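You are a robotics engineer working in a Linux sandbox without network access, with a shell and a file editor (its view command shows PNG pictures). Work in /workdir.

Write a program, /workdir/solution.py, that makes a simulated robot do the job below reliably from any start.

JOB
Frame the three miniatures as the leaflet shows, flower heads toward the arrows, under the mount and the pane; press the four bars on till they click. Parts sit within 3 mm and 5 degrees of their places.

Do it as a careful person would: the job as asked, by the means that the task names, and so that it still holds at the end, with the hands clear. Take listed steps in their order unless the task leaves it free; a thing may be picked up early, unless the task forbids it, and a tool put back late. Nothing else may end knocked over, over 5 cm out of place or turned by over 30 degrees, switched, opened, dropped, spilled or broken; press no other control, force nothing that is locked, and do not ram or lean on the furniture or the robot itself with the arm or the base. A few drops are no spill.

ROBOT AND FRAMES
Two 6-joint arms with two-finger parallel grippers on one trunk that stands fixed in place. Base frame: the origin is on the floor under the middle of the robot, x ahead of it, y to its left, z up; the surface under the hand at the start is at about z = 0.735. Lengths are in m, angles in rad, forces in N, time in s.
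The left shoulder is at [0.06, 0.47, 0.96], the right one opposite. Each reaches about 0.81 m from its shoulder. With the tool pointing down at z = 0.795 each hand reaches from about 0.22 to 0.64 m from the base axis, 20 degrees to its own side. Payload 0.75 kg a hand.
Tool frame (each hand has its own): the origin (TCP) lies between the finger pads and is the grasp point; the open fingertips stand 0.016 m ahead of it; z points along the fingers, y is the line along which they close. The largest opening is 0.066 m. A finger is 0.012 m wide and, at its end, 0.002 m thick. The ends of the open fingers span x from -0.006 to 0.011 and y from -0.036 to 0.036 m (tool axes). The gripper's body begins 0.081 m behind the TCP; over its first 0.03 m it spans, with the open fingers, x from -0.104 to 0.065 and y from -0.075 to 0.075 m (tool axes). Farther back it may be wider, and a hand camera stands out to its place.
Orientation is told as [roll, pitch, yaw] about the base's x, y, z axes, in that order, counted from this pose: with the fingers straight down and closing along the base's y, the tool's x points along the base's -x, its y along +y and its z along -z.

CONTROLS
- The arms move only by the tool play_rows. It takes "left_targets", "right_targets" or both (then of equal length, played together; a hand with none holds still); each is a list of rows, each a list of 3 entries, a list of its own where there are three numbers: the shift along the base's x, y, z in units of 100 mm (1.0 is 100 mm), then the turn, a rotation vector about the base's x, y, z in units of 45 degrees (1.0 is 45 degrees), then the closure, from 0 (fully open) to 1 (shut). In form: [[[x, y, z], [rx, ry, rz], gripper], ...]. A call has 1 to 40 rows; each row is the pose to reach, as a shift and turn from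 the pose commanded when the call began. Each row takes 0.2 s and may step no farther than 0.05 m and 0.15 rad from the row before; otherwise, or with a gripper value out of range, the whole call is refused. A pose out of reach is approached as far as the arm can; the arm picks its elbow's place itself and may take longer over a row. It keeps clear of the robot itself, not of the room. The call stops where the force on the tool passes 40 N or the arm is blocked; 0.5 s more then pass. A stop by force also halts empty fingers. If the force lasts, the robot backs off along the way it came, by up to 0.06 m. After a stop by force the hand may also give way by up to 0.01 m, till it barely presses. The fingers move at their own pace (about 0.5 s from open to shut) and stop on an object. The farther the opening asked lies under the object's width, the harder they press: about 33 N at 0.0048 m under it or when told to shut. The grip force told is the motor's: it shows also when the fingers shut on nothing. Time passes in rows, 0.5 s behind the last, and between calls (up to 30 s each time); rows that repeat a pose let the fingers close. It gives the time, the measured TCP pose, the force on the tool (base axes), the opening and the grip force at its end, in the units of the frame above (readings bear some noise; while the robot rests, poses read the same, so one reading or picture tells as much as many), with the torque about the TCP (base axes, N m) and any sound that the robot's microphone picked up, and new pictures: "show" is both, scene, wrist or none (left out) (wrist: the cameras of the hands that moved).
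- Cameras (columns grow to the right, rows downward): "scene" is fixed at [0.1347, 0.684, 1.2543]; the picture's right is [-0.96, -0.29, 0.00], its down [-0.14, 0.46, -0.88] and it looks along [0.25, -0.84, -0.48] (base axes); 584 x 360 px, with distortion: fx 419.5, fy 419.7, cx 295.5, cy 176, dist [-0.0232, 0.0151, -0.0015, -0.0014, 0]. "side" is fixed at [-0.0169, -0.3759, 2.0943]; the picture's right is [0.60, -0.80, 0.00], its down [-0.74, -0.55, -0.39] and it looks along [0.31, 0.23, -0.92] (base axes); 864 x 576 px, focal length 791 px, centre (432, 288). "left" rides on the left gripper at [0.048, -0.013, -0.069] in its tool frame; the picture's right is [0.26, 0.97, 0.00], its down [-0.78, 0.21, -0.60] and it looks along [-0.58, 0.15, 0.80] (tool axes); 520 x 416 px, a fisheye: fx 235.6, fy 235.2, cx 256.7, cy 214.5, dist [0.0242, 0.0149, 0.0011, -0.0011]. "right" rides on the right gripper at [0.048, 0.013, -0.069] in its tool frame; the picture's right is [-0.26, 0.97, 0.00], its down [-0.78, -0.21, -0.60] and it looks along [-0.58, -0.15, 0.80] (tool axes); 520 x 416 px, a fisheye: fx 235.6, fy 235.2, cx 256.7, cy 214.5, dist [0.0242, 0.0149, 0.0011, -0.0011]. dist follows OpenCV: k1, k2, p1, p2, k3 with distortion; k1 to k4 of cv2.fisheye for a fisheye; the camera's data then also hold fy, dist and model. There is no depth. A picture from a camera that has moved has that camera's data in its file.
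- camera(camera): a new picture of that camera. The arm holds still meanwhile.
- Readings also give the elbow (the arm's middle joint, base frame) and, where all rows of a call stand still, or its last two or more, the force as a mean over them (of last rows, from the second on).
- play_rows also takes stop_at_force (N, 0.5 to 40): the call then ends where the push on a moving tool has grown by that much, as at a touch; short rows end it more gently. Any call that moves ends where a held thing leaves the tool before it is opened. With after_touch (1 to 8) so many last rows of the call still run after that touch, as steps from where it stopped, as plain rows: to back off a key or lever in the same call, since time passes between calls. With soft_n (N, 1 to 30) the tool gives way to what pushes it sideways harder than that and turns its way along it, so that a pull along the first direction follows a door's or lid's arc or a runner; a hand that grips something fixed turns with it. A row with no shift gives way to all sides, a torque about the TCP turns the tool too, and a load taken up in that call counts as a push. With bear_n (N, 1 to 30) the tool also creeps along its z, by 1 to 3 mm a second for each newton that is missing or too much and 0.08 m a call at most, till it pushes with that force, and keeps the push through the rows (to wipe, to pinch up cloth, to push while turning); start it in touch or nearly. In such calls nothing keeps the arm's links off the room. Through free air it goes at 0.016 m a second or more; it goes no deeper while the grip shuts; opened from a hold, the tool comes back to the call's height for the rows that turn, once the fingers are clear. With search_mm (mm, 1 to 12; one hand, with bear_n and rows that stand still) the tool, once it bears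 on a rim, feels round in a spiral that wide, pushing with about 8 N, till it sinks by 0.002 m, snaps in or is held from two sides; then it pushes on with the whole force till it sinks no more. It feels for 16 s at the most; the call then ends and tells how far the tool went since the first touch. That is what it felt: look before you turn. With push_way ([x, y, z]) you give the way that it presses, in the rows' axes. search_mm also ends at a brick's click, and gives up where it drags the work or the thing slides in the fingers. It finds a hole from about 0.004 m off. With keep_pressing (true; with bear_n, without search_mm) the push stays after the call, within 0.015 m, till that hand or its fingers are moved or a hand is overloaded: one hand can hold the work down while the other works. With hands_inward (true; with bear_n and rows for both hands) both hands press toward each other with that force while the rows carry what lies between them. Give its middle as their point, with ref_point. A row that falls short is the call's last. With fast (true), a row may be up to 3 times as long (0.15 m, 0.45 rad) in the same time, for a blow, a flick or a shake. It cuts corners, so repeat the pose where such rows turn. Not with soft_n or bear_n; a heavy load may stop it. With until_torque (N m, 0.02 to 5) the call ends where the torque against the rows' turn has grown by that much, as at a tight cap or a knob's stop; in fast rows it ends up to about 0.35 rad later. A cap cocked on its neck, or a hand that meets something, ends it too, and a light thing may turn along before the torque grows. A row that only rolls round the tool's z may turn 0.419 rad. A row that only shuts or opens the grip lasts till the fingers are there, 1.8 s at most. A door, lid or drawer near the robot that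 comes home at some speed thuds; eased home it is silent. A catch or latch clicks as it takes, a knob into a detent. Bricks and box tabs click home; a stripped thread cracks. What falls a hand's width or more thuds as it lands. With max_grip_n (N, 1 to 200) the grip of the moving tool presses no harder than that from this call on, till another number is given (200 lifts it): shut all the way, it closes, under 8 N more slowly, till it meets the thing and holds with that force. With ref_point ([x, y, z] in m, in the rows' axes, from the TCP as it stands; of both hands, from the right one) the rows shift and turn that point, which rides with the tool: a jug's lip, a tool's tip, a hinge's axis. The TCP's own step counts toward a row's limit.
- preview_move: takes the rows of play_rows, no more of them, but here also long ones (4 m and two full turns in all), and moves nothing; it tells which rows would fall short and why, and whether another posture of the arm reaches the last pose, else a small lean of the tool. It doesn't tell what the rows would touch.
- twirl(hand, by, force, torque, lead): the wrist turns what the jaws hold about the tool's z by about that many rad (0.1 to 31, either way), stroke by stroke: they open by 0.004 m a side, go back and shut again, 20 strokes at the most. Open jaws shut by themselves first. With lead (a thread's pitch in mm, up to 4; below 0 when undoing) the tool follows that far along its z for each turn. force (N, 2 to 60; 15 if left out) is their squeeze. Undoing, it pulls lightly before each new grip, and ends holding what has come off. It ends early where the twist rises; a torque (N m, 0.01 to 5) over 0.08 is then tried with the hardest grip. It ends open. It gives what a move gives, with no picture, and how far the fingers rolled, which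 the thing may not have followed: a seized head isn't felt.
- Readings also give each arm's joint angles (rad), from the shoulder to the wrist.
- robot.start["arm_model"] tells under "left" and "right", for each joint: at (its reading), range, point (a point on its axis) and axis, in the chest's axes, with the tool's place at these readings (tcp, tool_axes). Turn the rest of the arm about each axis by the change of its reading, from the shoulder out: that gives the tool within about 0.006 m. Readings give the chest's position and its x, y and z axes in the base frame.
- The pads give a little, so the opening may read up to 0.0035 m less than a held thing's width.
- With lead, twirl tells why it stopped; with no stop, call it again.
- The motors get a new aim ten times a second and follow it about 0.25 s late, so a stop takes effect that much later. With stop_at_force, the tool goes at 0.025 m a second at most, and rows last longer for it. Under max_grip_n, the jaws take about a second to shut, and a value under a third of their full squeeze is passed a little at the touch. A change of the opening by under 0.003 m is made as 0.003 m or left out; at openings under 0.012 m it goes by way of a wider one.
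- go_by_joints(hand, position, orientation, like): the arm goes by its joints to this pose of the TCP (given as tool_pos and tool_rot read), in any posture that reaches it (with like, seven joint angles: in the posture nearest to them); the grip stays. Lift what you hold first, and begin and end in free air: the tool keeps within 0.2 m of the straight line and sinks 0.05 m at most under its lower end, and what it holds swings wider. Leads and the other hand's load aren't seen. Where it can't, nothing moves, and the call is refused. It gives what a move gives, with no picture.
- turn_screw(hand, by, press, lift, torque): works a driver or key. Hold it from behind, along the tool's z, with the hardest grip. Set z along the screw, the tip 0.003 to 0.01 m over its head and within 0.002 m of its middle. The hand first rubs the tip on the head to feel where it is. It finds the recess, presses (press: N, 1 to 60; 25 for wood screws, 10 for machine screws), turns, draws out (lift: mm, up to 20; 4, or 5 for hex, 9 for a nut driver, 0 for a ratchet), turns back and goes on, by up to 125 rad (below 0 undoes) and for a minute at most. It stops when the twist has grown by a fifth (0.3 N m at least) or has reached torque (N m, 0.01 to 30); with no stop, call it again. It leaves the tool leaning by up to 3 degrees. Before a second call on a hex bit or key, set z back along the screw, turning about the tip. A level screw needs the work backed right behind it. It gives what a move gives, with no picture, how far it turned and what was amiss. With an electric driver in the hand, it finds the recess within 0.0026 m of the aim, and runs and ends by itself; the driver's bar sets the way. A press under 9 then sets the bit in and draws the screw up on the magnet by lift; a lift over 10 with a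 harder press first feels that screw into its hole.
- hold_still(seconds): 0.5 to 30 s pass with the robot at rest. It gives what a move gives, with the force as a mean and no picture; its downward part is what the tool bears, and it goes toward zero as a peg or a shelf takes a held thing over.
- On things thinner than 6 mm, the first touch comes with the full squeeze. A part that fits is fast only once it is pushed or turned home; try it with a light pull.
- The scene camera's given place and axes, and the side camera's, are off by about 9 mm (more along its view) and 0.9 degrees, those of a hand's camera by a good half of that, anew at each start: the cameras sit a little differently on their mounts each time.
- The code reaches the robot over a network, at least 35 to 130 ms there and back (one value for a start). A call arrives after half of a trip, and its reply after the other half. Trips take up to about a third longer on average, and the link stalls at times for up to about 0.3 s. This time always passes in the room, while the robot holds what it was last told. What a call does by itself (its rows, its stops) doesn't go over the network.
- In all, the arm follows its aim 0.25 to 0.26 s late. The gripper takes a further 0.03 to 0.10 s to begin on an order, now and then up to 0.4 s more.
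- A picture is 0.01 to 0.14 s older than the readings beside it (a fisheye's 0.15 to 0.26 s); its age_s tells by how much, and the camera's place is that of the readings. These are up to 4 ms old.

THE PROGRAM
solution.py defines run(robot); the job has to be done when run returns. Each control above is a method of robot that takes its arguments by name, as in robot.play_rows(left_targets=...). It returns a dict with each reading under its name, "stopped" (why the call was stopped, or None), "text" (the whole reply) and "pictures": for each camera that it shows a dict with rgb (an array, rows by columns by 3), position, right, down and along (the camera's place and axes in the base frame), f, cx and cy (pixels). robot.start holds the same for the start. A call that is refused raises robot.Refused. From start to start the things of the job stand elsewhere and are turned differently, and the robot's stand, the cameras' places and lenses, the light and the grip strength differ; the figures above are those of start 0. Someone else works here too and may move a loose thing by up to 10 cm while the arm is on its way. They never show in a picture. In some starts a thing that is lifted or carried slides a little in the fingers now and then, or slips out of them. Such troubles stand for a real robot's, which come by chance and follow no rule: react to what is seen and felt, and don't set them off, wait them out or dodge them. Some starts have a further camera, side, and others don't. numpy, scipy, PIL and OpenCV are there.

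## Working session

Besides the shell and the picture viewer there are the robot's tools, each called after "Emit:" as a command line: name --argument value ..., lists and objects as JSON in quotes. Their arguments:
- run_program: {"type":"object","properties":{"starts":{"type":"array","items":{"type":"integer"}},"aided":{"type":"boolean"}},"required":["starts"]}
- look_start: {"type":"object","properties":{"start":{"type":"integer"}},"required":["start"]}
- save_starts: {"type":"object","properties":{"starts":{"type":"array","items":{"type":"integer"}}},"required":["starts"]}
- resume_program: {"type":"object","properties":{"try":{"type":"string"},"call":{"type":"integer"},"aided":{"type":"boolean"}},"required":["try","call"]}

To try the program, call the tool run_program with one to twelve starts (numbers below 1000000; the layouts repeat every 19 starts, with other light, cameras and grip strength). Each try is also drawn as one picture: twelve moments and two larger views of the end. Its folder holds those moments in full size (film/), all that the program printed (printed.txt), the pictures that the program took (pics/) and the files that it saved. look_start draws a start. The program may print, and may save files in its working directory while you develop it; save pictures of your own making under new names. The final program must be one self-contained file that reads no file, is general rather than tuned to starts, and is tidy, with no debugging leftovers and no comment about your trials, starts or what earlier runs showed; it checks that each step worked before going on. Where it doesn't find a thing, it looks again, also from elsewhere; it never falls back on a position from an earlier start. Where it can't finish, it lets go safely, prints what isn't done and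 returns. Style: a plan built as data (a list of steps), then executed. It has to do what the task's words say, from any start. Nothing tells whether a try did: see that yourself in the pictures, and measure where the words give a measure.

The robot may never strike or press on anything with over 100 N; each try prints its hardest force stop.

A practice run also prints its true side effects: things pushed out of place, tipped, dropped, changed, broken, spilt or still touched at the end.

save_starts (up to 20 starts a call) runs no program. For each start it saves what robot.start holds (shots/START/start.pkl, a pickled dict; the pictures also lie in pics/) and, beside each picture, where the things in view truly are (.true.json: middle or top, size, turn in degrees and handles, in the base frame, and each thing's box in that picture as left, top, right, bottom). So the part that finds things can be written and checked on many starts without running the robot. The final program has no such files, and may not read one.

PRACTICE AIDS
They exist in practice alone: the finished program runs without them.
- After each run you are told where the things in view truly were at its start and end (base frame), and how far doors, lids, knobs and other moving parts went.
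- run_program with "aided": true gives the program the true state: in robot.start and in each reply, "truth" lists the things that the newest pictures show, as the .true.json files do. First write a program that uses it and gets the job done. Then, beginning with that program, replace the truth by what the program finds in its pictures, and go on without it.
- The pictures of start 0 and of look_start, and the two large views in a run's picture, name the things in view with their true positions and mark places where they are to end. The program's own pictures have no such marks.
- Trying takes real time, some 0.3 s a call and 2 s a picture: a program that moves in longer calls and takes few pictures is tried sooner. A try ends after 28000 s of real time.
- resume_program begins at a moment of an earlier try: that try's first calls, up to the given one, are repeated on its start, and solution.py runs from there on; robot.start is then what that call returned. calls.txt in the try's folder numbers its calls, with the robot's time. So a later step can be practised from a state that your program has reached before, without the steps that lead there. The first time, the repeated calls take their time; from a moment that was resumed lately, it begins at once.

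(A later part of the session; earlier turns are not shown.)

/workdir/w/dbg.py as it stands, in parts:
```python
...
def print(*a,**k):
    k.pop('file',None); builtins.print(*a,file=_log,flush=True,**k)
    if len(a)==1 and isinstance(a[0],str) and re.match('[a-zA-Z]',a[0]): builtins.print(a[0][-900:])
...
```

```bash
cd /workdir; sed -n 2000,2300p solution.py
```

```text
# ---------------------------------------------------------------- the job

TABLE_SPOTS = [(0.3, -0.03), (0.51, -0.08), (0.52, -0.28), (0.55, -0.47), (0.3, -0.42), (0.3, -0.22),
               (0.3, 0.1), (0.48, 0.2), (0.48, 0.38), (0.3, 0.35)]
SEARCH_AREA = np.array([(-0.17, -0.25), (0.3, 0.25)])
LEAFLET_AREA = np.array([(0, -0.2), (0.3, 0.2)])
WALL_PIECE = 33.6 * MM
WAYS_TO_LOOK = [(0.235, 0), (0.19, 35 * DEG), (0.19, -35 * DEG)]


class Framer(Worker):
    """The steps of the job, each of which makes one attempt."""

    def look_at(self, spot, distance, yaw, lean=None):
        """Looks at a spot of the table. Gives the hand and its picture, or nothing if no hand gets there."""
        axes = leaning_down(yaw, -np.interp(spot[0], (0.3, 0.65), (0, 33 * DEG)) if lean is None else lean)
        tool = pose((max(spot[0], 0.28), spot[1], TABLE) - distance * axes[:, 2], axes)
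        for hand in sorted(self.hands, key=lambda hand: (bool(hand.load()), abs(hand.chain.shoulder[1] - spot[1]))):
            room = distances(carry(tool, hand.bulk()), self.scene.besides(hand.load())).min()
            if room > 0.012 and strain(hand, hand.chain.wrist(tool)) < np.inf and hand.can_take(tool, FULL_OPENING):
                self.travel(hand, tool, FULL_OPENING)
                return hand, self.look(hand)[0]
        return None, None

    def searches(self, thing, spot):
        """What to look for, in which area, beside which things and on what.

        A part that was lost may have fallen over, and may lie on the frame or on other parts. Those of its own kind
        are masked lest they be taken for it, but for the miniatures, which their flowers tell apart.
        """
        kit, scene = self.kit, self.scene
        if thing is kit.leaflet:
            spot = kit.frame.now()[:2, 3]
        area = spot + (LEAFLET_AREA if thing is kit.leaflet else SEARCH_AREA)
        yield thing, *area, scene.things
        if isinstance(thing, Part) and thing.lost_at is not None and scene.knows(kit.frame):
            alike = [part for part in kit.parts if type(part) is type(thing) is not Miniature
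                     and (scene.knows(part) or part.fast)]
            sides = kit.frame_sides if isinstance(thing, Bar) else []
            frame_area = kit.frame.now()[:2, 3] + [[-0.14], [0.14]]
            for upset in thing.upsets:
                yield upset, *area, [kit.frame, *alike]
            yield thing, *frame_area, alike, not thing.shape.glassy, kit.frame
            for upset in thing.upsets[:1]:
                yield upset, *frame_area, alike + sides, True, kit.frame
            for guise in () if thing.shape.glassy else (thing, *thing.upsets[:1]):
                yield guise, *area, [kit.frame, *alike], True

    def search(self, hand, view, thing, spot):
        """Searches a picture about a spot. Gives what it found, if anything."""
        return next((way[0] for way in self.searches(thing, spot) if self.scene.discover(hand, view, *way)), None)

    def find(self, things, also=()):
        """Looks for things, first where they were lost and then all over the table, and for some more on the way."""
        located = self.scene.located
        stops = [(thing.lost_at[:2, 3], way, ()) for thing in things if thing.lost_at is not None and not located(thing)
                 for way in np.roll(WAYS_TO_LOOK, 1 - thing.losses, 0)]
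        stops += [(spot, way, () if way[1] else also) for way in WAYS_TO_LOOK for spot in TABLE_SPOTS]
        for spot, way, extra in stops:
            missing = [thing for thing in (*extra, *things) if not located(thing)]
            if not missing:
                return
            hand, view = self.look_at(spot, *way)
            for thing in missing if hand else ():
                found = self.search(hand, view, thing, spot)
                if found and thing.lost_at is None:
                    self.scene.spanned = np.vstack([self.scene.spanned, carry(thing.now(), thing.shape.hull)])
                elif found is thing and not thing.back_in_place():
                    thing.lost_at = None
        if not located(*things):
            raise Trouble("not found: " + ", ".join(thing.name for thing in things if not located(thing)))

    def find_parts(self):
        """Finds the loose parts and, the first time, the boards; the one on which the pictures lie has stands."""
        kit = self.kit
        self.find(kit.loose_parts(), kit.boards)
        if kit.pictures_spot is None:
            kit.pictures_spot = np.median([part.now()[:3, 3] for part in (*kit.miniatures, kit.mount, kit.pane)], 0)
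            with suppress(Trouble):
                self.find(kit.boards)
        for board in kit.boards:
            if self.scene.knows(board) and norm(board.now()[:3, 3] - kit.pictures_spot) < 0.15:
                board.shape = board_shape(stands=True)

    def stuck(self):
        """The parts beside the frame that could not be taken up where they lie."""
        frame = self.kit.frame
        return [part for part in self.kit.parts + self.kit.upsets
                if part.patience <= 0 and self.scene.knows(part) and part.holder not in self.hands
                and (abs(inv(frame.now()) @ part.now())[:2, 3] > frame.shape.size[:2]).any()]

    def fallen(self):
        return [upset for upset in self.kit.upsets if self.scene.knows(upset)]

    def read_leaflet(self):
        """Gives each miniature the seat in which the leaflet's drawing from above shows its flower.

        The leaflet stands at the back of the table, so the hands keep out of the room behind it from now on.
        """
        leaflet, wall, hues = self.kit.leaflet, self.kit.room_wall, []
        for distance, yaw in ((0.165, 0), (0.18, 20 * DEG), (0.18, -20 * DEG)):
            foot = carry(leaflet.now(), DRAWN_WINDOWS[1] * X_AXIS)
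            hand, view = self.look_at(foot[:2], distance, yaw, -40 * DEG)
            at = hand and inv(hand.camera()) @ leaflet.now()
            if hand and view.shows(view.project(carry(at, DRAWN_WINDOWS))).all():
                hues.append(leaflet.hues(view, at))
                scores = {order: np.mean(hues, 0)[order, range(3)].sum() for order in itertools.permutations(range(3))}
                second, best = sorted(scores, key=scores.get)[-2:]
                if scores[best] > scores[second] + 0.03:
                    for miniature, window in zip(self.kit.miniatures, best):
                        miniature.seats = (flat((window - 1) * 60 * MM, 0, 13.8 * MM),)
                    self.scene.put(wall, leaflet.now() @ inv(leaflet.rest) @ wall.rest, spread(0.01, 0.01))
                    return
        self.lose(leaflet, "could not be read")

    def overreach(self, reach):
        """How far the frame lies beyond where the nearer arm, stretched so far, gets to its middle."""
        x, y, _ = self.kit.frame.now()[:3, 3]
        ahead, across, _ = min((np.abs((x, y, 0) - hand.chain.shoulder) for hand in self.hands), key=norm)
        return ahead - np.sqrt(reach ** 2 - (across - 0.085) ** 2)

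    def frame_is_near(self):
        return self.overreach(0.58) < 0 or any(bar.seated for bar in self.kit.bars)

    def pull_frame(self):
        """Takes the frame by its near wall, between two notches, and draws it as far as is needed and there is room."""
        frame = self.kit.frame
        for part in filter(None, (hand.load() for hand in self.hands)):
            self.put_down(part)
        others = [thing for thing in self.scene.besides(frame, self.kit.table) if thing.holder is not frame]
        outline = carry(frame.now(), frame.shape.points * (1, 1, 0.2))
        pulls = np.linspace(self.overreach(0.555), self.overreach(0.575), 6)
        pull = next((pull for pull in pulls if distances(outline - pull * X_AXIS, others).min() > 6 * MM), pulls[-1])
        grips, awkward = leaning_grips([(0, np.pi / 2, -39 * MM, 16 * MM)])
        grips, away = np.vstack([pose(u * X_AXIS) @ grips for u in (-0.03, 0.03)]), pose(-pull * X_AXIS)
        tools = np.array([frame.now() @ grips, away @ frame.now() @ grips])
        hand, column = easiest(self.hands, tools, opening_for(WALL_PIECE), self.scene.things, np.tile(awkward, 2))
        self.grasp(hand, frame, grips[column], WALL_PIECE)
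        start = hand.now()
        with suppress(Trouble):
            self.steer(hand, raised(away @ start, MM), free=False)
        self.jaws(hand, opening_for(WALL_PIECE))
        drawn = hand.now() @ inv(start) @ frame.pose
        self.scene.put(frame, flat(*drawn[:2, 3], frame.pose[2, 3], yaw_of(drawn)), frame.lying(3, 3))
        self.lift_off(hand)

    def next_leg(self, part):
        taken = [bar.pose[:3, 3] for bar in self.kit.bars if bar.seated]
        goals = [(self.kit.frame, seat) for seat in part.seats
                 if all(norm(seat[:3, 3] - spot) > 0.02 for spot in taken)]
        cost, leg = route(self.scene, part, goals)
        if cost > 2 * LEG_COST:
            cost, leg = route(self.scene, part, goals, resting_places(self.scene, self.kit, part))
        if leg is None and part.holder not in self.hands:
            self.lose(part, "cannot be got at where it seemed to lie")
        if leg is None:
            raise Trouble(f"there is no way to bring the {part.name} to its place")
        return leg

    def bring(self, part):
        """Carries a part to its seat, or to a resting place on the way there."""
        if part.holder not in self.hands or not self.scene.knows(part):
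            part.patience -= 1
            leg = self.next_leg(part)
            self.pick(leg.hand, part, leg.grip)
        leg = self.next_leg(part)
        self.clicks_counted, framed = self.clicks(), leg.support is self.kit.frame
        try:
            hopeless = (framed and part.held_too_deep()) or (not self.lay(part, leg) and framed)
        except Trouble:
            if part in self.scene.things or part.misfit(leg.target())[0] > 10 * MM:
                raise
            hopeless = False
        if hopeless:
            self.put_down(part)
            raise Trouble(f"the {part.name} does not go in from this grip")
        self.release(part, leg)
        if part.seated and isinstance(part, Miniature):
            self.build_in(part)

    def build_in(self, part):
        """Counts a part as a piece of the frame from now on."""
        frame = self.kit.frame
        seat = min(part.seats, key=lambda seat: part.misfit(frame.now() @ seat)[0])
        part.pose = seat if isinstance(part, Bar) else flat(*part.pose[:2, 3], seat[2, 3], yaw_of(part.pose))
        part.seated = part.fast = True
        self.scene.forget(part)
        if part.inlaid:
            frame.shape = frame.shape.topped(part.inlaid, part.pose)

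    def feel_pane(self):
        """Feels whether the pane lies lower than the frame's rim, and rubs it in while it doesn't.

        The rim is felt on both sides, since a pane that lies askew may cover it on one.
        """
        frame, mount, pane = self.kit.frame, self.kit.mount, self.kit.pane
        *rims, middle = np.array([(30, -40, 25), (-30, 40, 25), (0, 0, 24)]) * MM
        hand, axes = toucher(self.scene, carry(frame.now(), [*rims, middle]))
        levels = [self.touch(hand, axes, frame, rim) for rim in rims]
        level = min(np.mean(levels), min(levels) + 0.5 * MM)
        for enough, size in np.array([(1, 3), (0.7, 5), (0.5, 8), (0.4, 0)]) * MM:
            depth = level - self.touch(hand, axes, frame, middle)
            if depth > enough or not size:
                break
            self.rub_about(hand, size)
            self.scene.loosen(mount, spread([1, 1, 0], [0, 0, 0.5]))
            self.lift_off(hand)
        self.lift_off(hand)
        if depth > 3.2 * MM:
            self.lose(pane, "is not in the frame")
        if depth <= enough:
            pane.pose, pane.seated = flat(*pane.pose[:2, 3], rims[0][2], yaw_of(pane.pose)), False
            raise Trouble("the pane lies on the rim")
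        self.build_in(mount)
        self.build_in(pane)

    def press(self, bar):
        """Presses a bar on until it clicks. If it doesn't, its ends are rubbed onto their pins, or it is laid anew."""
        top, end = bar.shape.size * Z_AXIS, max(bar.shape.size[0] - 27 * MM, 0) * X_AXIS
        for loose_ends in ((), (top - end, top + end)):
            for point in loose_ends:
                hand, axes = toucher(self.scene, carry(bar.now(), [point]))
                self.touch(hand, axes, bar, point)
                self.rub_about(hand, 2 * MM)
                self.lift_off(hand)
            hand, axes = toucher(self.scene, carry(bar.now(), [top]))
            self.touch(hand, axes, bar, top)
            if self.clicks() > self.clicks_counted or self.bear_down(hand):
                self.build_in(bar)
                return self.lift_off(hand)
            hand.shunned.append(hand.now())
            self.scene.loosen(bar, spread(1, 1))
            self.lift_off(hand)
        bar.seated = False

    def withdraw(self):
        """Puts down what is still held and takes both hands clear."""
        for hand in sorted(self.hands, key=lambda hand: hand.load() is None):
            for last_try in (False, False, True, True):
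                with suppress(Trouble, hand.robot.Refused):
                    if hand.load() and last_try:
                        self.let_go(hand)
                    elif hand.load():
                        self.put_down(hand.load())
                    self.park(hand)
                    break


@dataclass
class Step:
    name: str
    attempt: Callable
    done: Callable
    tries: int


def make_plan(framer):
    kit = framer.kit

    def laying(part):
        return Step(f"lay the {part.name} in", partial(framer.bring, part), lambda: part.seated, 18)

    def pressing(bar):
        return Step(f"press the {bar.name} on", partial(framer.press, bar), lambda: bar.fast, 6)

    return [
        Step("find the frame", partial(framer.find, [kit.frame]), lambda: framer.scene.knows(kit.frame), 3),
        Step("find the leaflet", partial(framer.find, [kit.leaflet]), lambda: framer.scene.knows(kit.leaflet), 3),
        Step("read the leaflet", framer.read_leaflet, lambda: all(part.seats for part in kit.miniatures), 3),
        Step("find the parts", framer.find_parts, lambda: framer.scene.located(*kit.loose_parts()), 3),
        Step("free what cannot be taken up", lambda: framer.rake(framer.stuck()[0]), lambda: not framer.stuck(), 5),
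        Step("turn over what has fallen", lambda: framer.turn_over(framer.fallen()[0]),
             lambda: not framer.fallen(), 10),
        Step("bring the frame within reach", framer.pull_frame, framer.frame_is_near, 4),
        *map(laying, (*kit.miniatures, kit.mount, kit.pane)),
        Step("feel that the pane lies flat", framer.feel_pane, lambda: kit.pane.fast, 5),
        *(step for bar in kit.bars for step in (laying(bar), pressing(bar))),
    ]


def run(robot):
    framer = Framer(robot)
    plan = make_plan(framer)
    while (step := next((step for step in plan if not step.done()), None)) and step.tries:
        try:
            step.attempt()
        except (Trouble, robot.Refused) as trouble:
            print(f"{step.name}: {trouble}")
        step.tries -= not step.done()
    framer.withdraw()
    print("Not done: " + "; ".join(step.name for step in plan if not step.done()) if step else "Done.")
```

```bash
cd /workdir; cat w/tr.py; cat w/rp.py; cat w/rp218.py; cat w/shim.py; cat w/dbg.py; ls runs/039_start257/pics | head -5; ls runs/039_start257/pics | tail -3; awk '$2>=615 && $2<=790' runs/039_start257/calls.txt | tr '\n' ';'
```

```text
import sys,glob,json,numpy as np
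run=sys.argv[1]; a,b=int(sys.argv[2]),int(sys.argv[3])
for f in sorted(glob.glob(f'/workdir/runs/{run}/pics/*.json')):
    n=int(f.split('/')[-1].split('_')[0])
    if a<=n<=b and('left' in f or 'right' in f):
        d=json.load(open(f)); R=np.array([d['right'],d['down'],d['along']]).T; s=1 if 'left' in f else -1
        M=np.array([[.26*s,.97,0],[-.78,.21*s,-.6],[-.58,.15*s,.8]]).T; T=R@np.linalg.inv(M); p=np.array(d['position'])-T@[.048,-.013*s,-.069]
        print('%d%s(%.0f,%.0f,%.0f|%.0f,%.0f)'%(n,'l' if s>0 else 'r',*(p*1e3),np.degrees(np.arctan2(-T[0,1],T[1,1])),np.degrees(np.arcsin(T[2,0]))),end=' ')
exec(open('/workdir/w/dev.py').read())
from PIL import Image
class End(Exception): pass
class Replay:
    """Plays back the pictures of a run; moves land where the next picture of that hand was taken."""
    class Refused(Exception): pass
    def __init__(s,run,S):
        s.start=pickle.load(open(f'/workdir/shots/{S}/start.pkl','rb'))
        s.files=[f for f in sorted(glob.glob(f'/workdir/runs/{run}_start{S}/pics/*.png')) if '/000_' not in f]
        calls=[l.split()[-1] for l in open(f'/workdir/runs/{run}_start{S}/calls.txt')]; s.held=[calls[k-1]=='hold_still' for k,c in enumerate(calls) if c=='camera']; assert len(s.held)==len(s.files)
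        s.k=0; s.rep={k:v for k,v in s.start.items() if k!='pictures'}; s.rep.update(stopped=None,text='')
        s.nom={h:inv(toolpose(s.start,h))@campose(s.start['pictures'][h]) for h in('left','right')}
        s.ch={h:Chain(s.start,h) for h in s.nom}
        for h in s.nom:
            s.start['pictures'][h]['rgb']=np.array(Image.open(f'/workdir/runs/{run}_start{S}/pics/000_{h}.png').convert('RGB'))
    def set(s,h,tool):
        q=s.ch[h].inverse(tool,s.ch[h].posture(tool)); a=np.zeros(7); a[JOINTS]=q
        s.rep=dict(s.rep); s.rep[h+'_tool_pos']=list(tool[:3,3]); s.rep[h+'_tool_rot']=list(Rotation.from_matrix(tool[:3,:3]@POINTING_DOWN).as_euler('xyz')); s.rep[h+'_joint angles']=list(a)
    def pic(s,f):
        d=json.load(open(f[:-3]+'json')); d['rgb']=np.array(Image.open(f).convert('RGB')); return d
def attach(W,R,verbose=True):
    def go(hand,path,free=True):
        R.set(hand.side,hand.chain.forward(path[-1])[0]); R.rep[hand.side+'_grip_width']=FULL_OPENING*(1-hand.arm.closure)-1e-4; hand.arm.take(R.rep); hand.arm.aim=hand.arm.read
    W.go=go
    def picture(hand):
        if R.k>=len(R.files): raise End
        f=R.files[R.k]; R.k+=1; d=R.pic(f)
        while R.k<len(R.files) and R.held[R.k]:
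            f=R.files[R.k]; R.k+=1; d=R.pic(f)
        tool=campose(d)@inv(R.nom[hand.side]); off=gap(hand.arm.read,tool)
        if verbose: print('pic',f.split('/')[-1],hand.side,'off %.0fmm %.0fdeg'%(norm(off[:3])*1e3,norm(off[3:])/DEG))
        assert hand.side in f.split('/')[-1]
        R.set(hand.side,tool); hand.arm.take(R.rep); R.last=f
        return hand.view_of(d)
    Hand.picture=picture
def show(W):
    for t in W.scene.things: print('   ',t.name,t.now()[:3,3]*1e3,'yaw %.0f tilt %.1f'%(yaw_of(t.now())/DEG,np.arccos(t.now()[2,2])/DEG))
exec(open('/workdir/w/rp.py').read())
R=Replay('033',218); W=Framer(R); attach(W,R); K=W.kit
W.find([K.frame]); W.find([K.leaflet]); W.read_leaflet(); W.find_parts(); show(W)
print([h.errors*1e3 for h in W.hands])
for p in K.miniatures:
    try: l=W.next_leg(p); print(p.name,l.hand.side,l.support.name)
    except Trouble as e: print(e)
"""shim.py S out 'state code' 'last step'"""
import sys,pickle
S,out,state,last=sys.argv[1:5]; st=pickle.load(open(f'/workdir/shots/{S}/start.pkl','rb'))
open(out,'w').write(f'''MODEL={st['arm_model']!r}
CHEST={st['chest position']!r}
_run2=run
class Shim:
    def __init__(s,r):
        s.r=r; s.Refused=r.Refused
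        z=[[[0,0,0],[0,0,0],0]]*4; r.play_rows(left_targets=z,right_targets=z)
        s.start=dict(r.hold_still(seconds=1)); s.start['arm_model']=MODEL; s.start['chest position']=CHEST
        s.start['pictures']={{h:r.camera(camera=h)['pictures'][h] for h in('left','right')}}
    def __getattr__(s,n): return getattr(s.r,n)
_fp=Framer.find_parts
ONCE=[1]
def find_parts(self):
    k=self.kit
    def inlay(p,n=0): self.scene.put(p,p.seats[n],spread(1,1),k.frame); self.build_in(p)
    def lost(p,x,y): p.lost_at=flat(x,y,.8); p.losses=1; p.patience=3
    if ONCE:
        ONCE.pop(); {state}
    _fp(self)
Framer.find_parts=find_parts
_mp=make_plan
def make_plan(f):
    plan=_mp(f); return plan[:[s.name for s in plan].index({last!r})+1]
def run(robot): _run2(Shim(robot))
''')
import pickle,time,re,traceback
np.set_printoptions(suppress=True,precision=1,linewidth=220)
import builtins
_log=open('log.txt','w')
def print(*a,**k):
    k.pop('file',None); builtins.print(*a,file=_log,flush=True,**k)
    if len(a)==1 and isinstance(a[0],str) and re.match('[a-zA-Z]',a[0]): builtins.print(a[0][-900:])
def draw(v,items,s=2,gamma=.7):
    im=cv2.resize((255*(v.rgb[...,::-1].clip(0,255)/255)**gamma).astype(np.uint8),None,fx=s,fy=s,interpolation=cv2.INTER_CUBIC)
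    for sh,at,hid in items:
        idx,px,n,c,w=v.edges(sh,at,hid)
        if not len(idx): continue
        o,st=v.steps(px,n,c,2,1.0); ok=((np.abs(o)<.7)&(st>0)).any(1)
        for p,k in zip(px,ok): cv2.circle(im,tuple(np.rint(((p+.5)*s-.5)*16).astype(int)),14,(0,255,0) if k else (0,0,255),-1,cv2.LINE_AA,4)
    return im
DBG=dict(n=0,fits=[],leg=None,part=None,phase='',t=0,calls=0,truth={},nudges=0)
nm=lambda t:''.join(w[:(1 if w in('first','second','one','other') else 5)] for w in t.name.split()[:2] if w!='miniature')
_match=Scene.match
def match(self,hand,view,thing,extra=0,start=None):
    fit,acc=_match(self,hand,view,thing,extra,start); rec=[thing,fit,self.hiders(hand,thing),False,six_of(inv(self.sight(hand,thing)[0])@fit.pose),np.ndim(extra)>0]
    DBG['fits'].append(rec)
    def accept(): rec[3]=True; acc()
    return fit,accept
Scene.match=match
_look=Worker.look
def look(self,hand,*a):
    DBG['fits']=[]; view,fits=_look(self,hand,*a); DBG['n']+=1; n=DBG['n']
    recs=[r for r in DBG['fits'] if (fits[r[0]] is r[1] if r[0] in fits else not r[5])]
    s=' '.join('%s%s%s:%d/%.2f%s%s'%(nm(t),'' if ok else '=' if t in fits else '!','W'*wide,f.found,f.share,'x%.2f'%f.crosswise if f.crosswise<.8 and(t in a or t.holder is hand) else '','' if max(norm(e[:3])*1e3,norm(e[3:])/DEG)<1 else '(%.1fmm,%.1fd)'%(norm(e[:3])*1e3,norm(e[3:])/DEG)) for t,f,h,ok,e,wide in recs if t in a or t is DBG['part'] or t is self.kit.frame and f.found>6 or f.found>20 and (not ok or max(norm(e[:3])*1e3,norm(e[3:])/DEG)>2))
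    print(' L%d t=%.0f c%d n%d %s'%(n,DBG['t'],DBG['calls'],DBG['nudges'],s),end=''); DBG['nudges']=0
    p,leg=DBG['part'],DBG['leg']
    if DBG['phase'] in('pick','lay','release'):
        if p.holder is hand: e=six_of(inv(leg.grip)@inv(p.pose)); print('\n     held',e[:3]*1e3,e[3:]/DEG,end='')
        elif DBG['phase']=='pick': e=gap(p.now()@leg.grip,hand.now()); print('\n     tool',e[:3]*1e3,e[3:]/DEG,end='')
        if DBG['phase']!='pick': e=six_of(inv(leg.target())@p.now()); print('  part',e[:3]*1e3,e[3:]/DEG,'F',np.array(hand.arm.reply[hand.side+'_contact_force']),end='')
        print(' w %.1f'%(hand.arm.opening*1e3),end='')
    print()
    cv2.imwrite('L%03d.jpg'%n,draw(view,[(t.sought,f.pose,h) for t,f,h,ok,e,wide in recs]))
    pickle.dump(dict(lens=DBG['W'].hands[0].robot.start['pictures'][hand.side]|dict(rgb=None),seated={p.name:p.pose for p in self.kit.parts if p.fast},side=hand.side,camera=hand.camera(),tool=hand.now(),opening=hand.arm.opening,mount=hand.lens.mount,call=DBG['calls'],things={t.name:(t.now(),t.holder and getattr(t.holder,'name','hand')) for t in self.scene.things},rgb=cv2.imencode('.png',view.rgb.astype(np.uint8))[1]),open('L%03d.pkl'%n,'wb'))
    return view,fits
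Worker.look=look
def wrap(name):
    f=getattr(Worker,name)
    def g(self,part,leg):
        DBG.update(part=part,leg=leg,phase=name)
        if name!='release': print('==',name,part.name,leg.hand.side,'grip',leg.grip[:3,3]*1e3,'lean %.0f roll %.0f'%(np.arcsin(leg.grip[2,0])/DEG,np.arcsin(leg.grip[2,1])/DEG),'on',leg.support.name,'from',part.now()[:3,3]*1e3,'to',leg.target()[:3,3]*1e3)
        try: return f(self,leg.hand,part,leg.grip) if name=='pick' else f(self,part,leg)
        finally: DBG['phase']=''
    setattr(Worker,name,g)
for _n in('pick','lay','release'): wrap(_n)
_pick=Worker.pick
Worker.pick=lambda self,hand,part,grip:_pick(self,part,Leg(hand,grip,self.kit.table,inv(self.kit.table.now())@part.now()))
_touch=Worker.touch
def touch(self,hand,axes,thing,point):
    print('== touch',thing.name,point*1e3,hand.side,'lean %.0f'%(np.arccos(-axes[2,2])/DEG)); DBG['phase']='touch'; z=_touch(self,hand,axes,thing,point)
    print('   tips',carry(inv(thing.now())@hand.now(),FINGERTIPS)*1e3,'z %.2f'%(z*1e3),'F',hand.arm.reply[hand.side+'_contact_force']); DBG.update(phase='push',p0=hand.now(),hand=hand); return z
Worker.touch=touch
_lower=Worker.lower
def lower(self,*a): ok=_lower(self,*a); print('   ->lower',ok); return ok
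Worker.lower=lower
_rub=Worker.rub
def rub(self,*a): print('   RUB',end=''); _rub(self,*a)
Worker.rub=rub
_lift=Worker.lift_off
def lift_off(self,hand): DBG['phase']=''; print(); _lift(self,hand)
Worker.lift_off=lift_off
_nudge=Worker.nudge
def nudge(self,hand,goal,*a,**k):
    DBG['nudges']+=1; _nudge(self,hand,goal,*a,**k)
    if DBG['phase']=='pick' and isinstance(DBG['part'],Sheet):
        R=DBG['part'].now()[:3,:3].T; print('   ~ %.1f %.1f %.1f'%tuple(R@(carry(hand.now(),FINGERTIPS)-carry(goal,FINGERTIPS))*1e3),end='')
Worker.nudge=nudge
_disc=Scene.discover
def discover(self,hand,view,thing,*a,**k):
    ok=_disc(self,hand,view,thing,*a,**k)
    if ok: print('   found',thing.name,thing.now()[:3,3]*1e3,'%.0f'%(yaw_of(thing.now())/DEG),'tilt %.0f'%(np.arccos(thing.now()[2,2])/DEG))
    return ok
Scene.discover=discover
_hues=Leaflet.hues
def hues(self,view,at): h=_hues(self,view,at); print('   hues',(h*100).round(0).tolist()); return h
Leaflet.hues=hues
class Spy:
    def __init__(s,r): s.r=r; s.start=r.start; s.Refused=r.Refused
    def __getattr__(s,n):
        def f(**k):
            rep=getattr(s.r,n)(**k); DBG['calls']+=1; DBG['t']=rep.get('t',DBG['t'])
            for l in rep['text'].split('\n'):
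                if re.search('heard|stopped|short by',l): print('   >> c%d'%DBG['calls'],l[:200])
            for t in rep.get('truth',()) if n=='camera' else ():
                key=t['name']; c=np.array(t['centre']); old=DBG['truth'].setdefault(key,[])
                if all(norm(c-o)>.006 for o in old):
                    held=DBG['part'] is not None and isinstance(DBG['part'].holder,Hand) and DBG['part'].name.split()[-2:][0] in key and DBG['part'] in DBG['W'].scene.things
                    if len(old)>=1+('bar' in key and 'board' not in key) and not held: print('   TRUTH',key,c*1e3,t['yaw'],t['tilt'])
                    if not held: old.append(c)
            return rep
        return f
_take=Arm.take
def take(self,reply):
    _take(self,reply)
    if DBG['phase']=='push' and DBG['hand'].arm is self: print('  ',gap(DBG['p0'],DBG['hand'].now())[:3]*1e3,'%.0fN'%reply[self.side+'_contact_force'][2],end='')
Arm.take=take
_init=Worker.__init__
def init(self,robot): _init(self,robot); DBG['W']=self
Worker.__init__=init
_run=run
def run(robot):
    t0=time.time()
    try: _run(Spy(robot))
    except Exception: print(traceback.format_exc())
    print('robot time %.0f real %.0f cpu %.0f looks %d'%(DBG['t'],time.time()-t0,time.process_time(),DBG['n']))
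_follow=Arm.follow
MOVES=[]
def follow(self,path,free=True):
    b,tr=self.angles,self.learnt.copy(); ok=_follow(self,path,free)
    MOVES.append(dict(side=self.side,call=DBG['calls'],n=len(path),free=free,before=b,prev=([b]+list(path))[-2],goal=path[-1],got=self.angles,cmd=self.chain.inverse(self.aim,self.angles),trail=tr,lead=self.trail(self.angles,np.zeros(6))[0],reach=norm(self.chain.wrist(self.read)-self.chain.shoulder),err=gap(self.chain.forward(path[-1])[0],self.read),ok=ok))
    if len(MOVES)%5==0 or DBG['phase']=='pick': pickle.dump(MOVES,open('moves.pkl','wb'))
    return ok
Arm.follow=follow
_rake=Worker.rake
def rake(self,part):
    print('== rake',part.name,part.now()[:3,3]*1e3); _st=Worker.steer
    def steer(s,hand,goal,free=True):
        _st(s,hand,goal,free); print('  ',carry(hand.now(),FINGERTIPS)*1e3,np.array(hand.arm.reply[hand.side+'_contact_force']))
    Worker.steer=steer
    try: _rake(self,part)
    finally: Worker.steer=_st
Worker.rake=rake
000_left.json
000_left.png
000_right.json
000_right.png
000_scene.json
740_left.png
742_left.json
742_left.png
401 615.5 s play_rows;402 615.6 s camera;403 616.7 s hold_still;404 616.8 s camera;405 622.8 s play_rows;406 623.0 s camera;407 624.1 s hold_still;408 624.1 s camera;409 625.9 s play_rows;410 626.0 s camera;411 627.5 s play_rows;412 628.5 s play_rows;413 629.6 s play_rows;414 630.6 s play_rows;415 630.7 s camera;416 631.8 s play_rows;417 631.9 s camera;418 632.1 s camera;419 633.7 s play_rows;420 634.0 s camera;421 635.4 s play_rows;422 635.5 s camera;423 641.4 s play_rows;424 641.5 s camera;425 645.8 s play_rows;426 645.9 s camera;427 647.0 s hold_still;428 647.1 s camera;429 650.8 s play_rows;430 650.9 s camera;431 652.0 s hold_still;432 652.1 s camera;433 656.8 s play_rows;434 656.9 s camera;435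 658.0 s hold_still;436 658.1 s camera;437 664.6 s play_rows;438 669.9 s play_rows;439 670.0 s camera;440 673.5 s play_rows;441 673.6 s camera;442 674.7 s hold_still;443 674.9 s camera;444 678.6 s play_rows;445 678.7 s camera;446 679.8 s hold_still;447 679.9 s camera;448 681.0 s hold_still;449 681.2 s camera;450 685.4 s play_rows;451 685.5 s camera;452 688.8 s play_rows;453 689.0 s camera;454 693.4 s play_rows;455 693.5 s camera;456 699.2 s play_rows;457 704.7 s play_rows;458 704.8 s camera;459 705.9 s hold_still;460 706.0 s camera;461 709.5 s play_rows;462 709.6 s camera;463 710.7 s hold_still;464 710.8 s camera;465 715.0 s play_rows;466 715.1 s camera;467 716.3 s hold_still;468 716.5 s camera;469 720.3 s play_rows;470 725.6 s play_rows;471 725.7 s camera;472 726.8 s hold_still;473 726.9 s camera;474 731.0 s play_rows;475 731.1 s camera;476 735.1 s play_rows;477 735.2 s camera;478 739.8 s play_rows;479 739.9 s camera;480 744.2 s play_rows;481 744.3 s camera;482 748.9 s play_rows;483 749.0 s camera;484 754.9 s play_rows;485 759.9 s play_rows;486 760.0 s camera;487 767.0 s play_rows;488 772.2 s play_rows;489 772.4 s camera;490 773.5 s hold_still;491 773.6 s camera;492 777.6 s play_rows;493 777.7 s camera;494 781.6 s play_rows;495 781.8 s camera;496 785.2 s play_rows;497 785.3 s camera;498 790.0 s play_rows;
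```

```bash
cd /workdir; export OMP_NUM_THREADS=1 OPENBLAS_NUM_THREADS=1; python3 w/tr.py 039_start257 380 760; echo; cd runs/039_start257; ls film; cat printed.txt | head -20
```

```text
382l(360,59,771|-91,-3) 384l(361,58,770|-91,-3) 387l(361,58,804|-92,-3) 389l(414,339,840|-93,-2) 391l(370,341,969|2,-11) 393l(370,341,969|2,-11) 395l(370,340,970|2,-11) 397l(461,371,834|88,12) 399l(461,371,834|88,12) 401l(461,367,837|87,16) 403l(461,367,837|87,16) 406l(462,367,837|87,16) 408l(461,367,783|88,16) 410l(460,367,783|88,16) 412l(460,368,769|88,16) 421l(463,368,763|88,16) 430l(463,368,763|88,16) 432l(462,367,766|88,16) 435l(417,331,919|37,-12) 437l(418,331,920|37,-12) 440l(477,422,834|87,6) 442l(478,422,834|87,6) 444l(479,422,782|87,7) 449l(480,422,765|87,7) 451l(480,422,760|88,7) 452l(480,422,760|88,7) 454l(480,422,759|88,7) 456l(481,421,790|87,7) 458l(371,135,819|90,18) 460l(336,62,970|2,-4) 462l(336,62,970|2,-4) 464l(345,50,924|37,-3) 466l(345,50,924|37,-3) 469l(346,70,927|-33,-6) 471l(346,70,927|-33,-6) 474r(303,-29,968|6,-1) 476r(433,-77,957|6,-21) 478r(433,-77,957|6,-21) 480r(439,-279,956|6,-22) 482r(439,-280,956|6,-22) 484r(439,-280,956|6,-22) 486r(458,-470,951|6,-24) 488r(304,-424,970|6,-1) 491r(303,-220,967|6,-1) 494l(301,93,970|2,2) 496l(301,92,970|2,2) 498l(414,195,962|2,-16) 500l(414,195,962|2,-16) 502l(414,375,964|3,-18) 504l(414,375,964|3,-18) 507r(304,-29,925|41,-1) 509r(304,-29,925|41,-1) 512r(461,-116,913|41,-20) 514r(469,-319,912|41,-21) 516r(491,-516,907|41,-23) 518r(303,-422,925|42,0) 520r(305,-220,924|42,-0) 523l(437,164,917|37,-14) 527r(301,-29,924|-29,-1) 529r(301,-29,924|-29,-1) 531r(468,-239,914|-28,-22) 533r(493,-426,911|-29,-24) 535r(302,-423,923|-28,-1) 537r(303,-221,923|-28,-1) 539r(304,-221,923|-28,-1) 542l(438,229,920|-32,-19) 544l(438,229,919|-32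,-19) 546l(441,411,920|-32,-19) 549l(303,343,926|-32,-2) 551l(335,63,968|2,-4) 553l(335,63,968|2,-4) 555l(345,51,924|37,-2) 557l(345,72,925|-33,-6) 559l(345,72,925|-33,-6) 562r(303,-30,970|6,-2) 564r(435,-77,959|6,-21) 566r(435,-77,959|6,-21) 568r(439,-279,957|7,-22) 570r(459,-471,952|6,-24) 573r(304,-424,968|6,-1) 575r(304,-424,968|6,-1) 577r(303,-221,969|6,-1) 580l(301,95,970|2,2) 582l(412,195,960|2,-16) 584l(412,196,960|2,-16) 586l(415,377,962|3,-18) 588l(302,342,973|3,-0) 591r(303,-28,923|41,-1) 594r(460,-117,913|41,-20) 596r(466,-319,912|41,-21) 598r(490,-515,907|41,-22) 600r(304,-422,924|42,-0) 602r(306,-220,924|41,-0) 605l(300,95,926|37,3) 607l(437,164,916|37,-14) 609l(303,343,924|38,2) 613r(304,-29,923|-29,-1) 615r(304,-28,923|-29,-1) 617r(469,-241,914|-28,-22) 619r(469,-241,914|-28,-22) 621r(492,-427,911|-28,-24) 623r(302,-426,925|-28,-2) 625r(302,-221,924|-28,-2) 627r(303,-220,924|-28,-2) 630l(303,95,926|-33,-0) 632l(303,95,925|-33,-0) 634l(301,344,926|-32,-2) 636l(336,63,968|2,-4) 638l(336,63,968|2,-4) 640l(345,52,925|37,-3) 642l(346,52,925|37,-3) 645l(345,70,924|-33,-6) 647l(345,71,924|-33,-6) 650r(304,-28,969|6,-2) 652r(304,-27,969|6,-2) 654r(434,-77,959|6,-21) 656r(441,-279,957|6,-22) 658r(440,-279,957|6,-22) 660r(459,-470,952|6,-24) 662r(304,-422,968|7,-1) 664r(303,-422,968|7,-1) 666r(303,-221,970|6,-1) 669l(299,94,971|2,2) 671l(299,94,971|2,2) 674l(413,197,959|2,-16) 676l(412,197,959|2,-16) 678l(415,374,961|2,-18) 680l(302,344,972|3,-0) 682l(302,344,971|2,-0) 685r(303,-30,923|41,-1) 687r(303,-30,924|41,-1) 689r(460,-115,915|41,-20) 691r(468,-320,912|41,-21) 693r(489,-516,907|41,-22) 695r(489,-517,907|41,-22) 697r(305,-424,923|42,0) 699r(304,-424,923|42,0) 701r(304,-424,923|42,0) 703r(304,-221,925|42,-1) 705r(304,-221,925|42,-1) 709l(302,94,926|37,3) 711l(302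,94,926|37,3) 713l(302,343,925|38,2) 715l(302,343,924|38,2) 718r(302,-29,925|-29,-1) 720r(302,-28,925|-29,-1) 722r(467,-240,915|-28,-22) 724r(494,-426,911|-28,-24) 726r(493,-427,911|-28,-24) 728r(302,-424,927|-28,-1) 730r(302,-424,927|-28,-1) 732r(304,-221,924|-28,-1) 735l(303,95,927|-33,-1) 737l(303,95,926|-33,-1) 740l(303,95,926|-33,-1) 742l(303,343,926|-32,-2) 
00_0s.png
01_52s.png
02_109s.png
03_150s.png
04_216s.png
05_272s.png
06_382s.png
07_503s.png
08_623s.png
09_772s.png
10_1012s.png
11_1210s.png
lay the pink miniature in: the left hand stopped: it could not reach its goal
lay the purple miniature in: the purple miniature slipped out of the left hand
turn over what has fallen: the fallen purple miniature lies otherwise than it seemed from afar
turn over what has fallen: no hand gets there
turn over what has fallen: no hand gets there
free what cannot be taken up: the fallen purple miniature was drawn aside
lay the pane in: the pane is not where it was
lay the pane in: the pane lies otherwise than it seemed from afar
lay the pane in: the pane slipped out of the left hand
lay the pane in: the frame is not where it was
find the frame: not found: frame
find the frame: not found: frame
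find the frame: not found: frame
Not done: find the frame; lay the pane in; feel that the pane lies flat; lay the first long bar in; press the first long bar on; lay the second long bar in; press the second long bar on; lay the first short bar in; press the first short bar on; lay the second short bar in; press the second short bar on
```

```bash
cd /workdir; export OMP_NUM_THREADS=1 OPENBLAS_NUM_THREADS=1; cat w/mont.py; P=runs/039_start257/pics; python3 w/mont.py w/m1.png 4 0.75 $P/{437,440,444,449,452,454,456,458,460,464,474,476}_*.png
```

```text
import sys
from PIL import Image, ImageDraw
def mont(files,out,cols=3,scale=1.0,crop=None):
    ims=[Image.open(f).convert('RGB') for f in files]
    if crop: ims=[i.crop(crop) for i in ims]
    ims=[i.resize((int(i.width*scale),int(i.height*scale)),Image.LANCZOS) for i in ims]
    w=max(i.width for i in ims);h=max(i.height for i in ims)
    m=Image.new('RGB',(w*min(cols,len(ims)),h*((len(ims)+cols-1)//cols)))
    for k,i in enumerate(ims):
        ImageDraw.Draw(i).text((2,2),files[k].split('/')[-1],fill=(0,255,0)); m.paste(i,((k%cols)*w,(k//cols)*h))
    m.save(out)
if __name__=='__main__':
    a=sys.argv[1:]; crop=None
    if a[3].startswith('crop='): crop=tuple(map(int,a[3][5:].split(','))); a.pop(3)
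    mont(a[3:],a[0],int(a[1]),float(a[2]),crop)
```

View /workdir/w/m1.png

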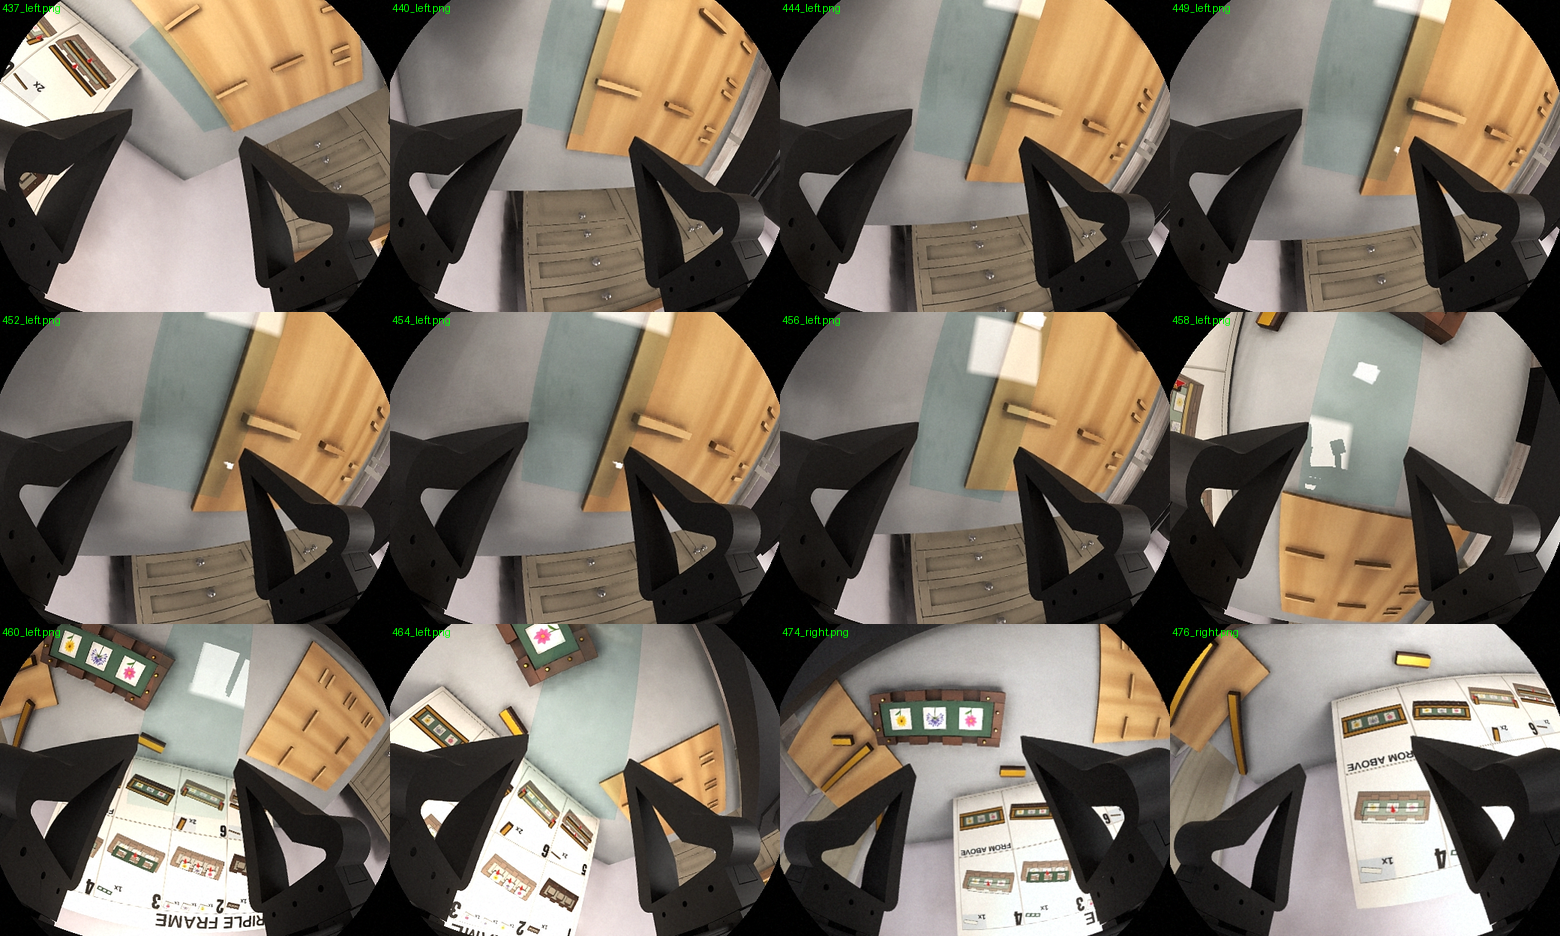

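```bash
cd /workdir; export OMP_NUM_THREADS=1 OPENBLAS_NUM_THREADS=1; cat > w/cm.py <<'E'
import sys,glob
run=sys.argv[1]; a,b=int(sys.argv[2]),int(sys.argv[3])
fs=[f.split('/')[-1][:-4] for f in sorted(glob.glob(f'/workdir/runs/{run}/pics/*.png')) if '/000_' not in f]
k=0
for l in open(f'/workdir/runs/{run}/calls.txt'):
    w=l.split(); s=''
    if w[-1]=='camera': s=fs[k]; k+=1
    if w[0].isdigit() and a<=int(w[0])<=b: print(w[0],w[1],s or w[-1][:4],end='; ')
E
python3 w/cm.py 039_start257 368 432; echo; python3 w/mont.py w/m1.png 2 1.0 runs/039_start257/film/{07,08,09,10}_*.png; P=runs/039_start257/pics; python3 w/mont.py w/m2.png 4 0.75 $P/{387,389,391,397,401,408,412,421,430,432,435,456}_*.png
```

```text
368 584.6 play; 369 584.7 401_left; 370 585.9 hold; 371 586.0 403_left; 372 587.1 hold; 373 587.2 406_left; 374 589.0 play; 375 589.0 408_left; 376 590.2 hold; 377 590.3 410_left; 378 591.8 play; 379 592.0 412_left; 380 593.1 play; 381 594.1 play; 382 595.1 play; 383 596.1 play; 384 597.2 play; 385 598.2 play; 386 599.2 play; 387 600.2 play; 388 600.3 421_left; 389 601.5 play; 390 602.5 play; 391 603.5 play; 392 604.5 play; 393 605.6 play; 394 606.6 play; 395 607.6 play; 396 608.6 play; 397 608.7 430_left; 398 609.7 play; 399 609.8 432_left; 400 612.0 play; 401 615.5 play; 402 615.6 435_left; 403 616.7 hold; 404 616.8 437_left; 405 622.8 play; 406 623.0 440_left; 407 624.1 hold; 408 624.1 442_left; 409 625.9 play; 410 626.0 444_left; 411 627.5 play; 412 628.5 play; 413 629.6 play; 414 630.6 play; 415 630.7 449_left; 416 631.8 play; 417 631.9 451_left; 418 632.1 452_left; 419 633.7 play; 420 634.0 454_left; 421 635.4 play; 422 635.5 456_left; 423 641.4 play; 424 641.5 458_left; 425 645.8 play; 426 645.9 460_left; 427 647.0 hold; 428 647.1 462_left; 429 650.8 play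; 430 650.9 464_left; 431 652.0 hold; 432 652.1 466_left; 
```

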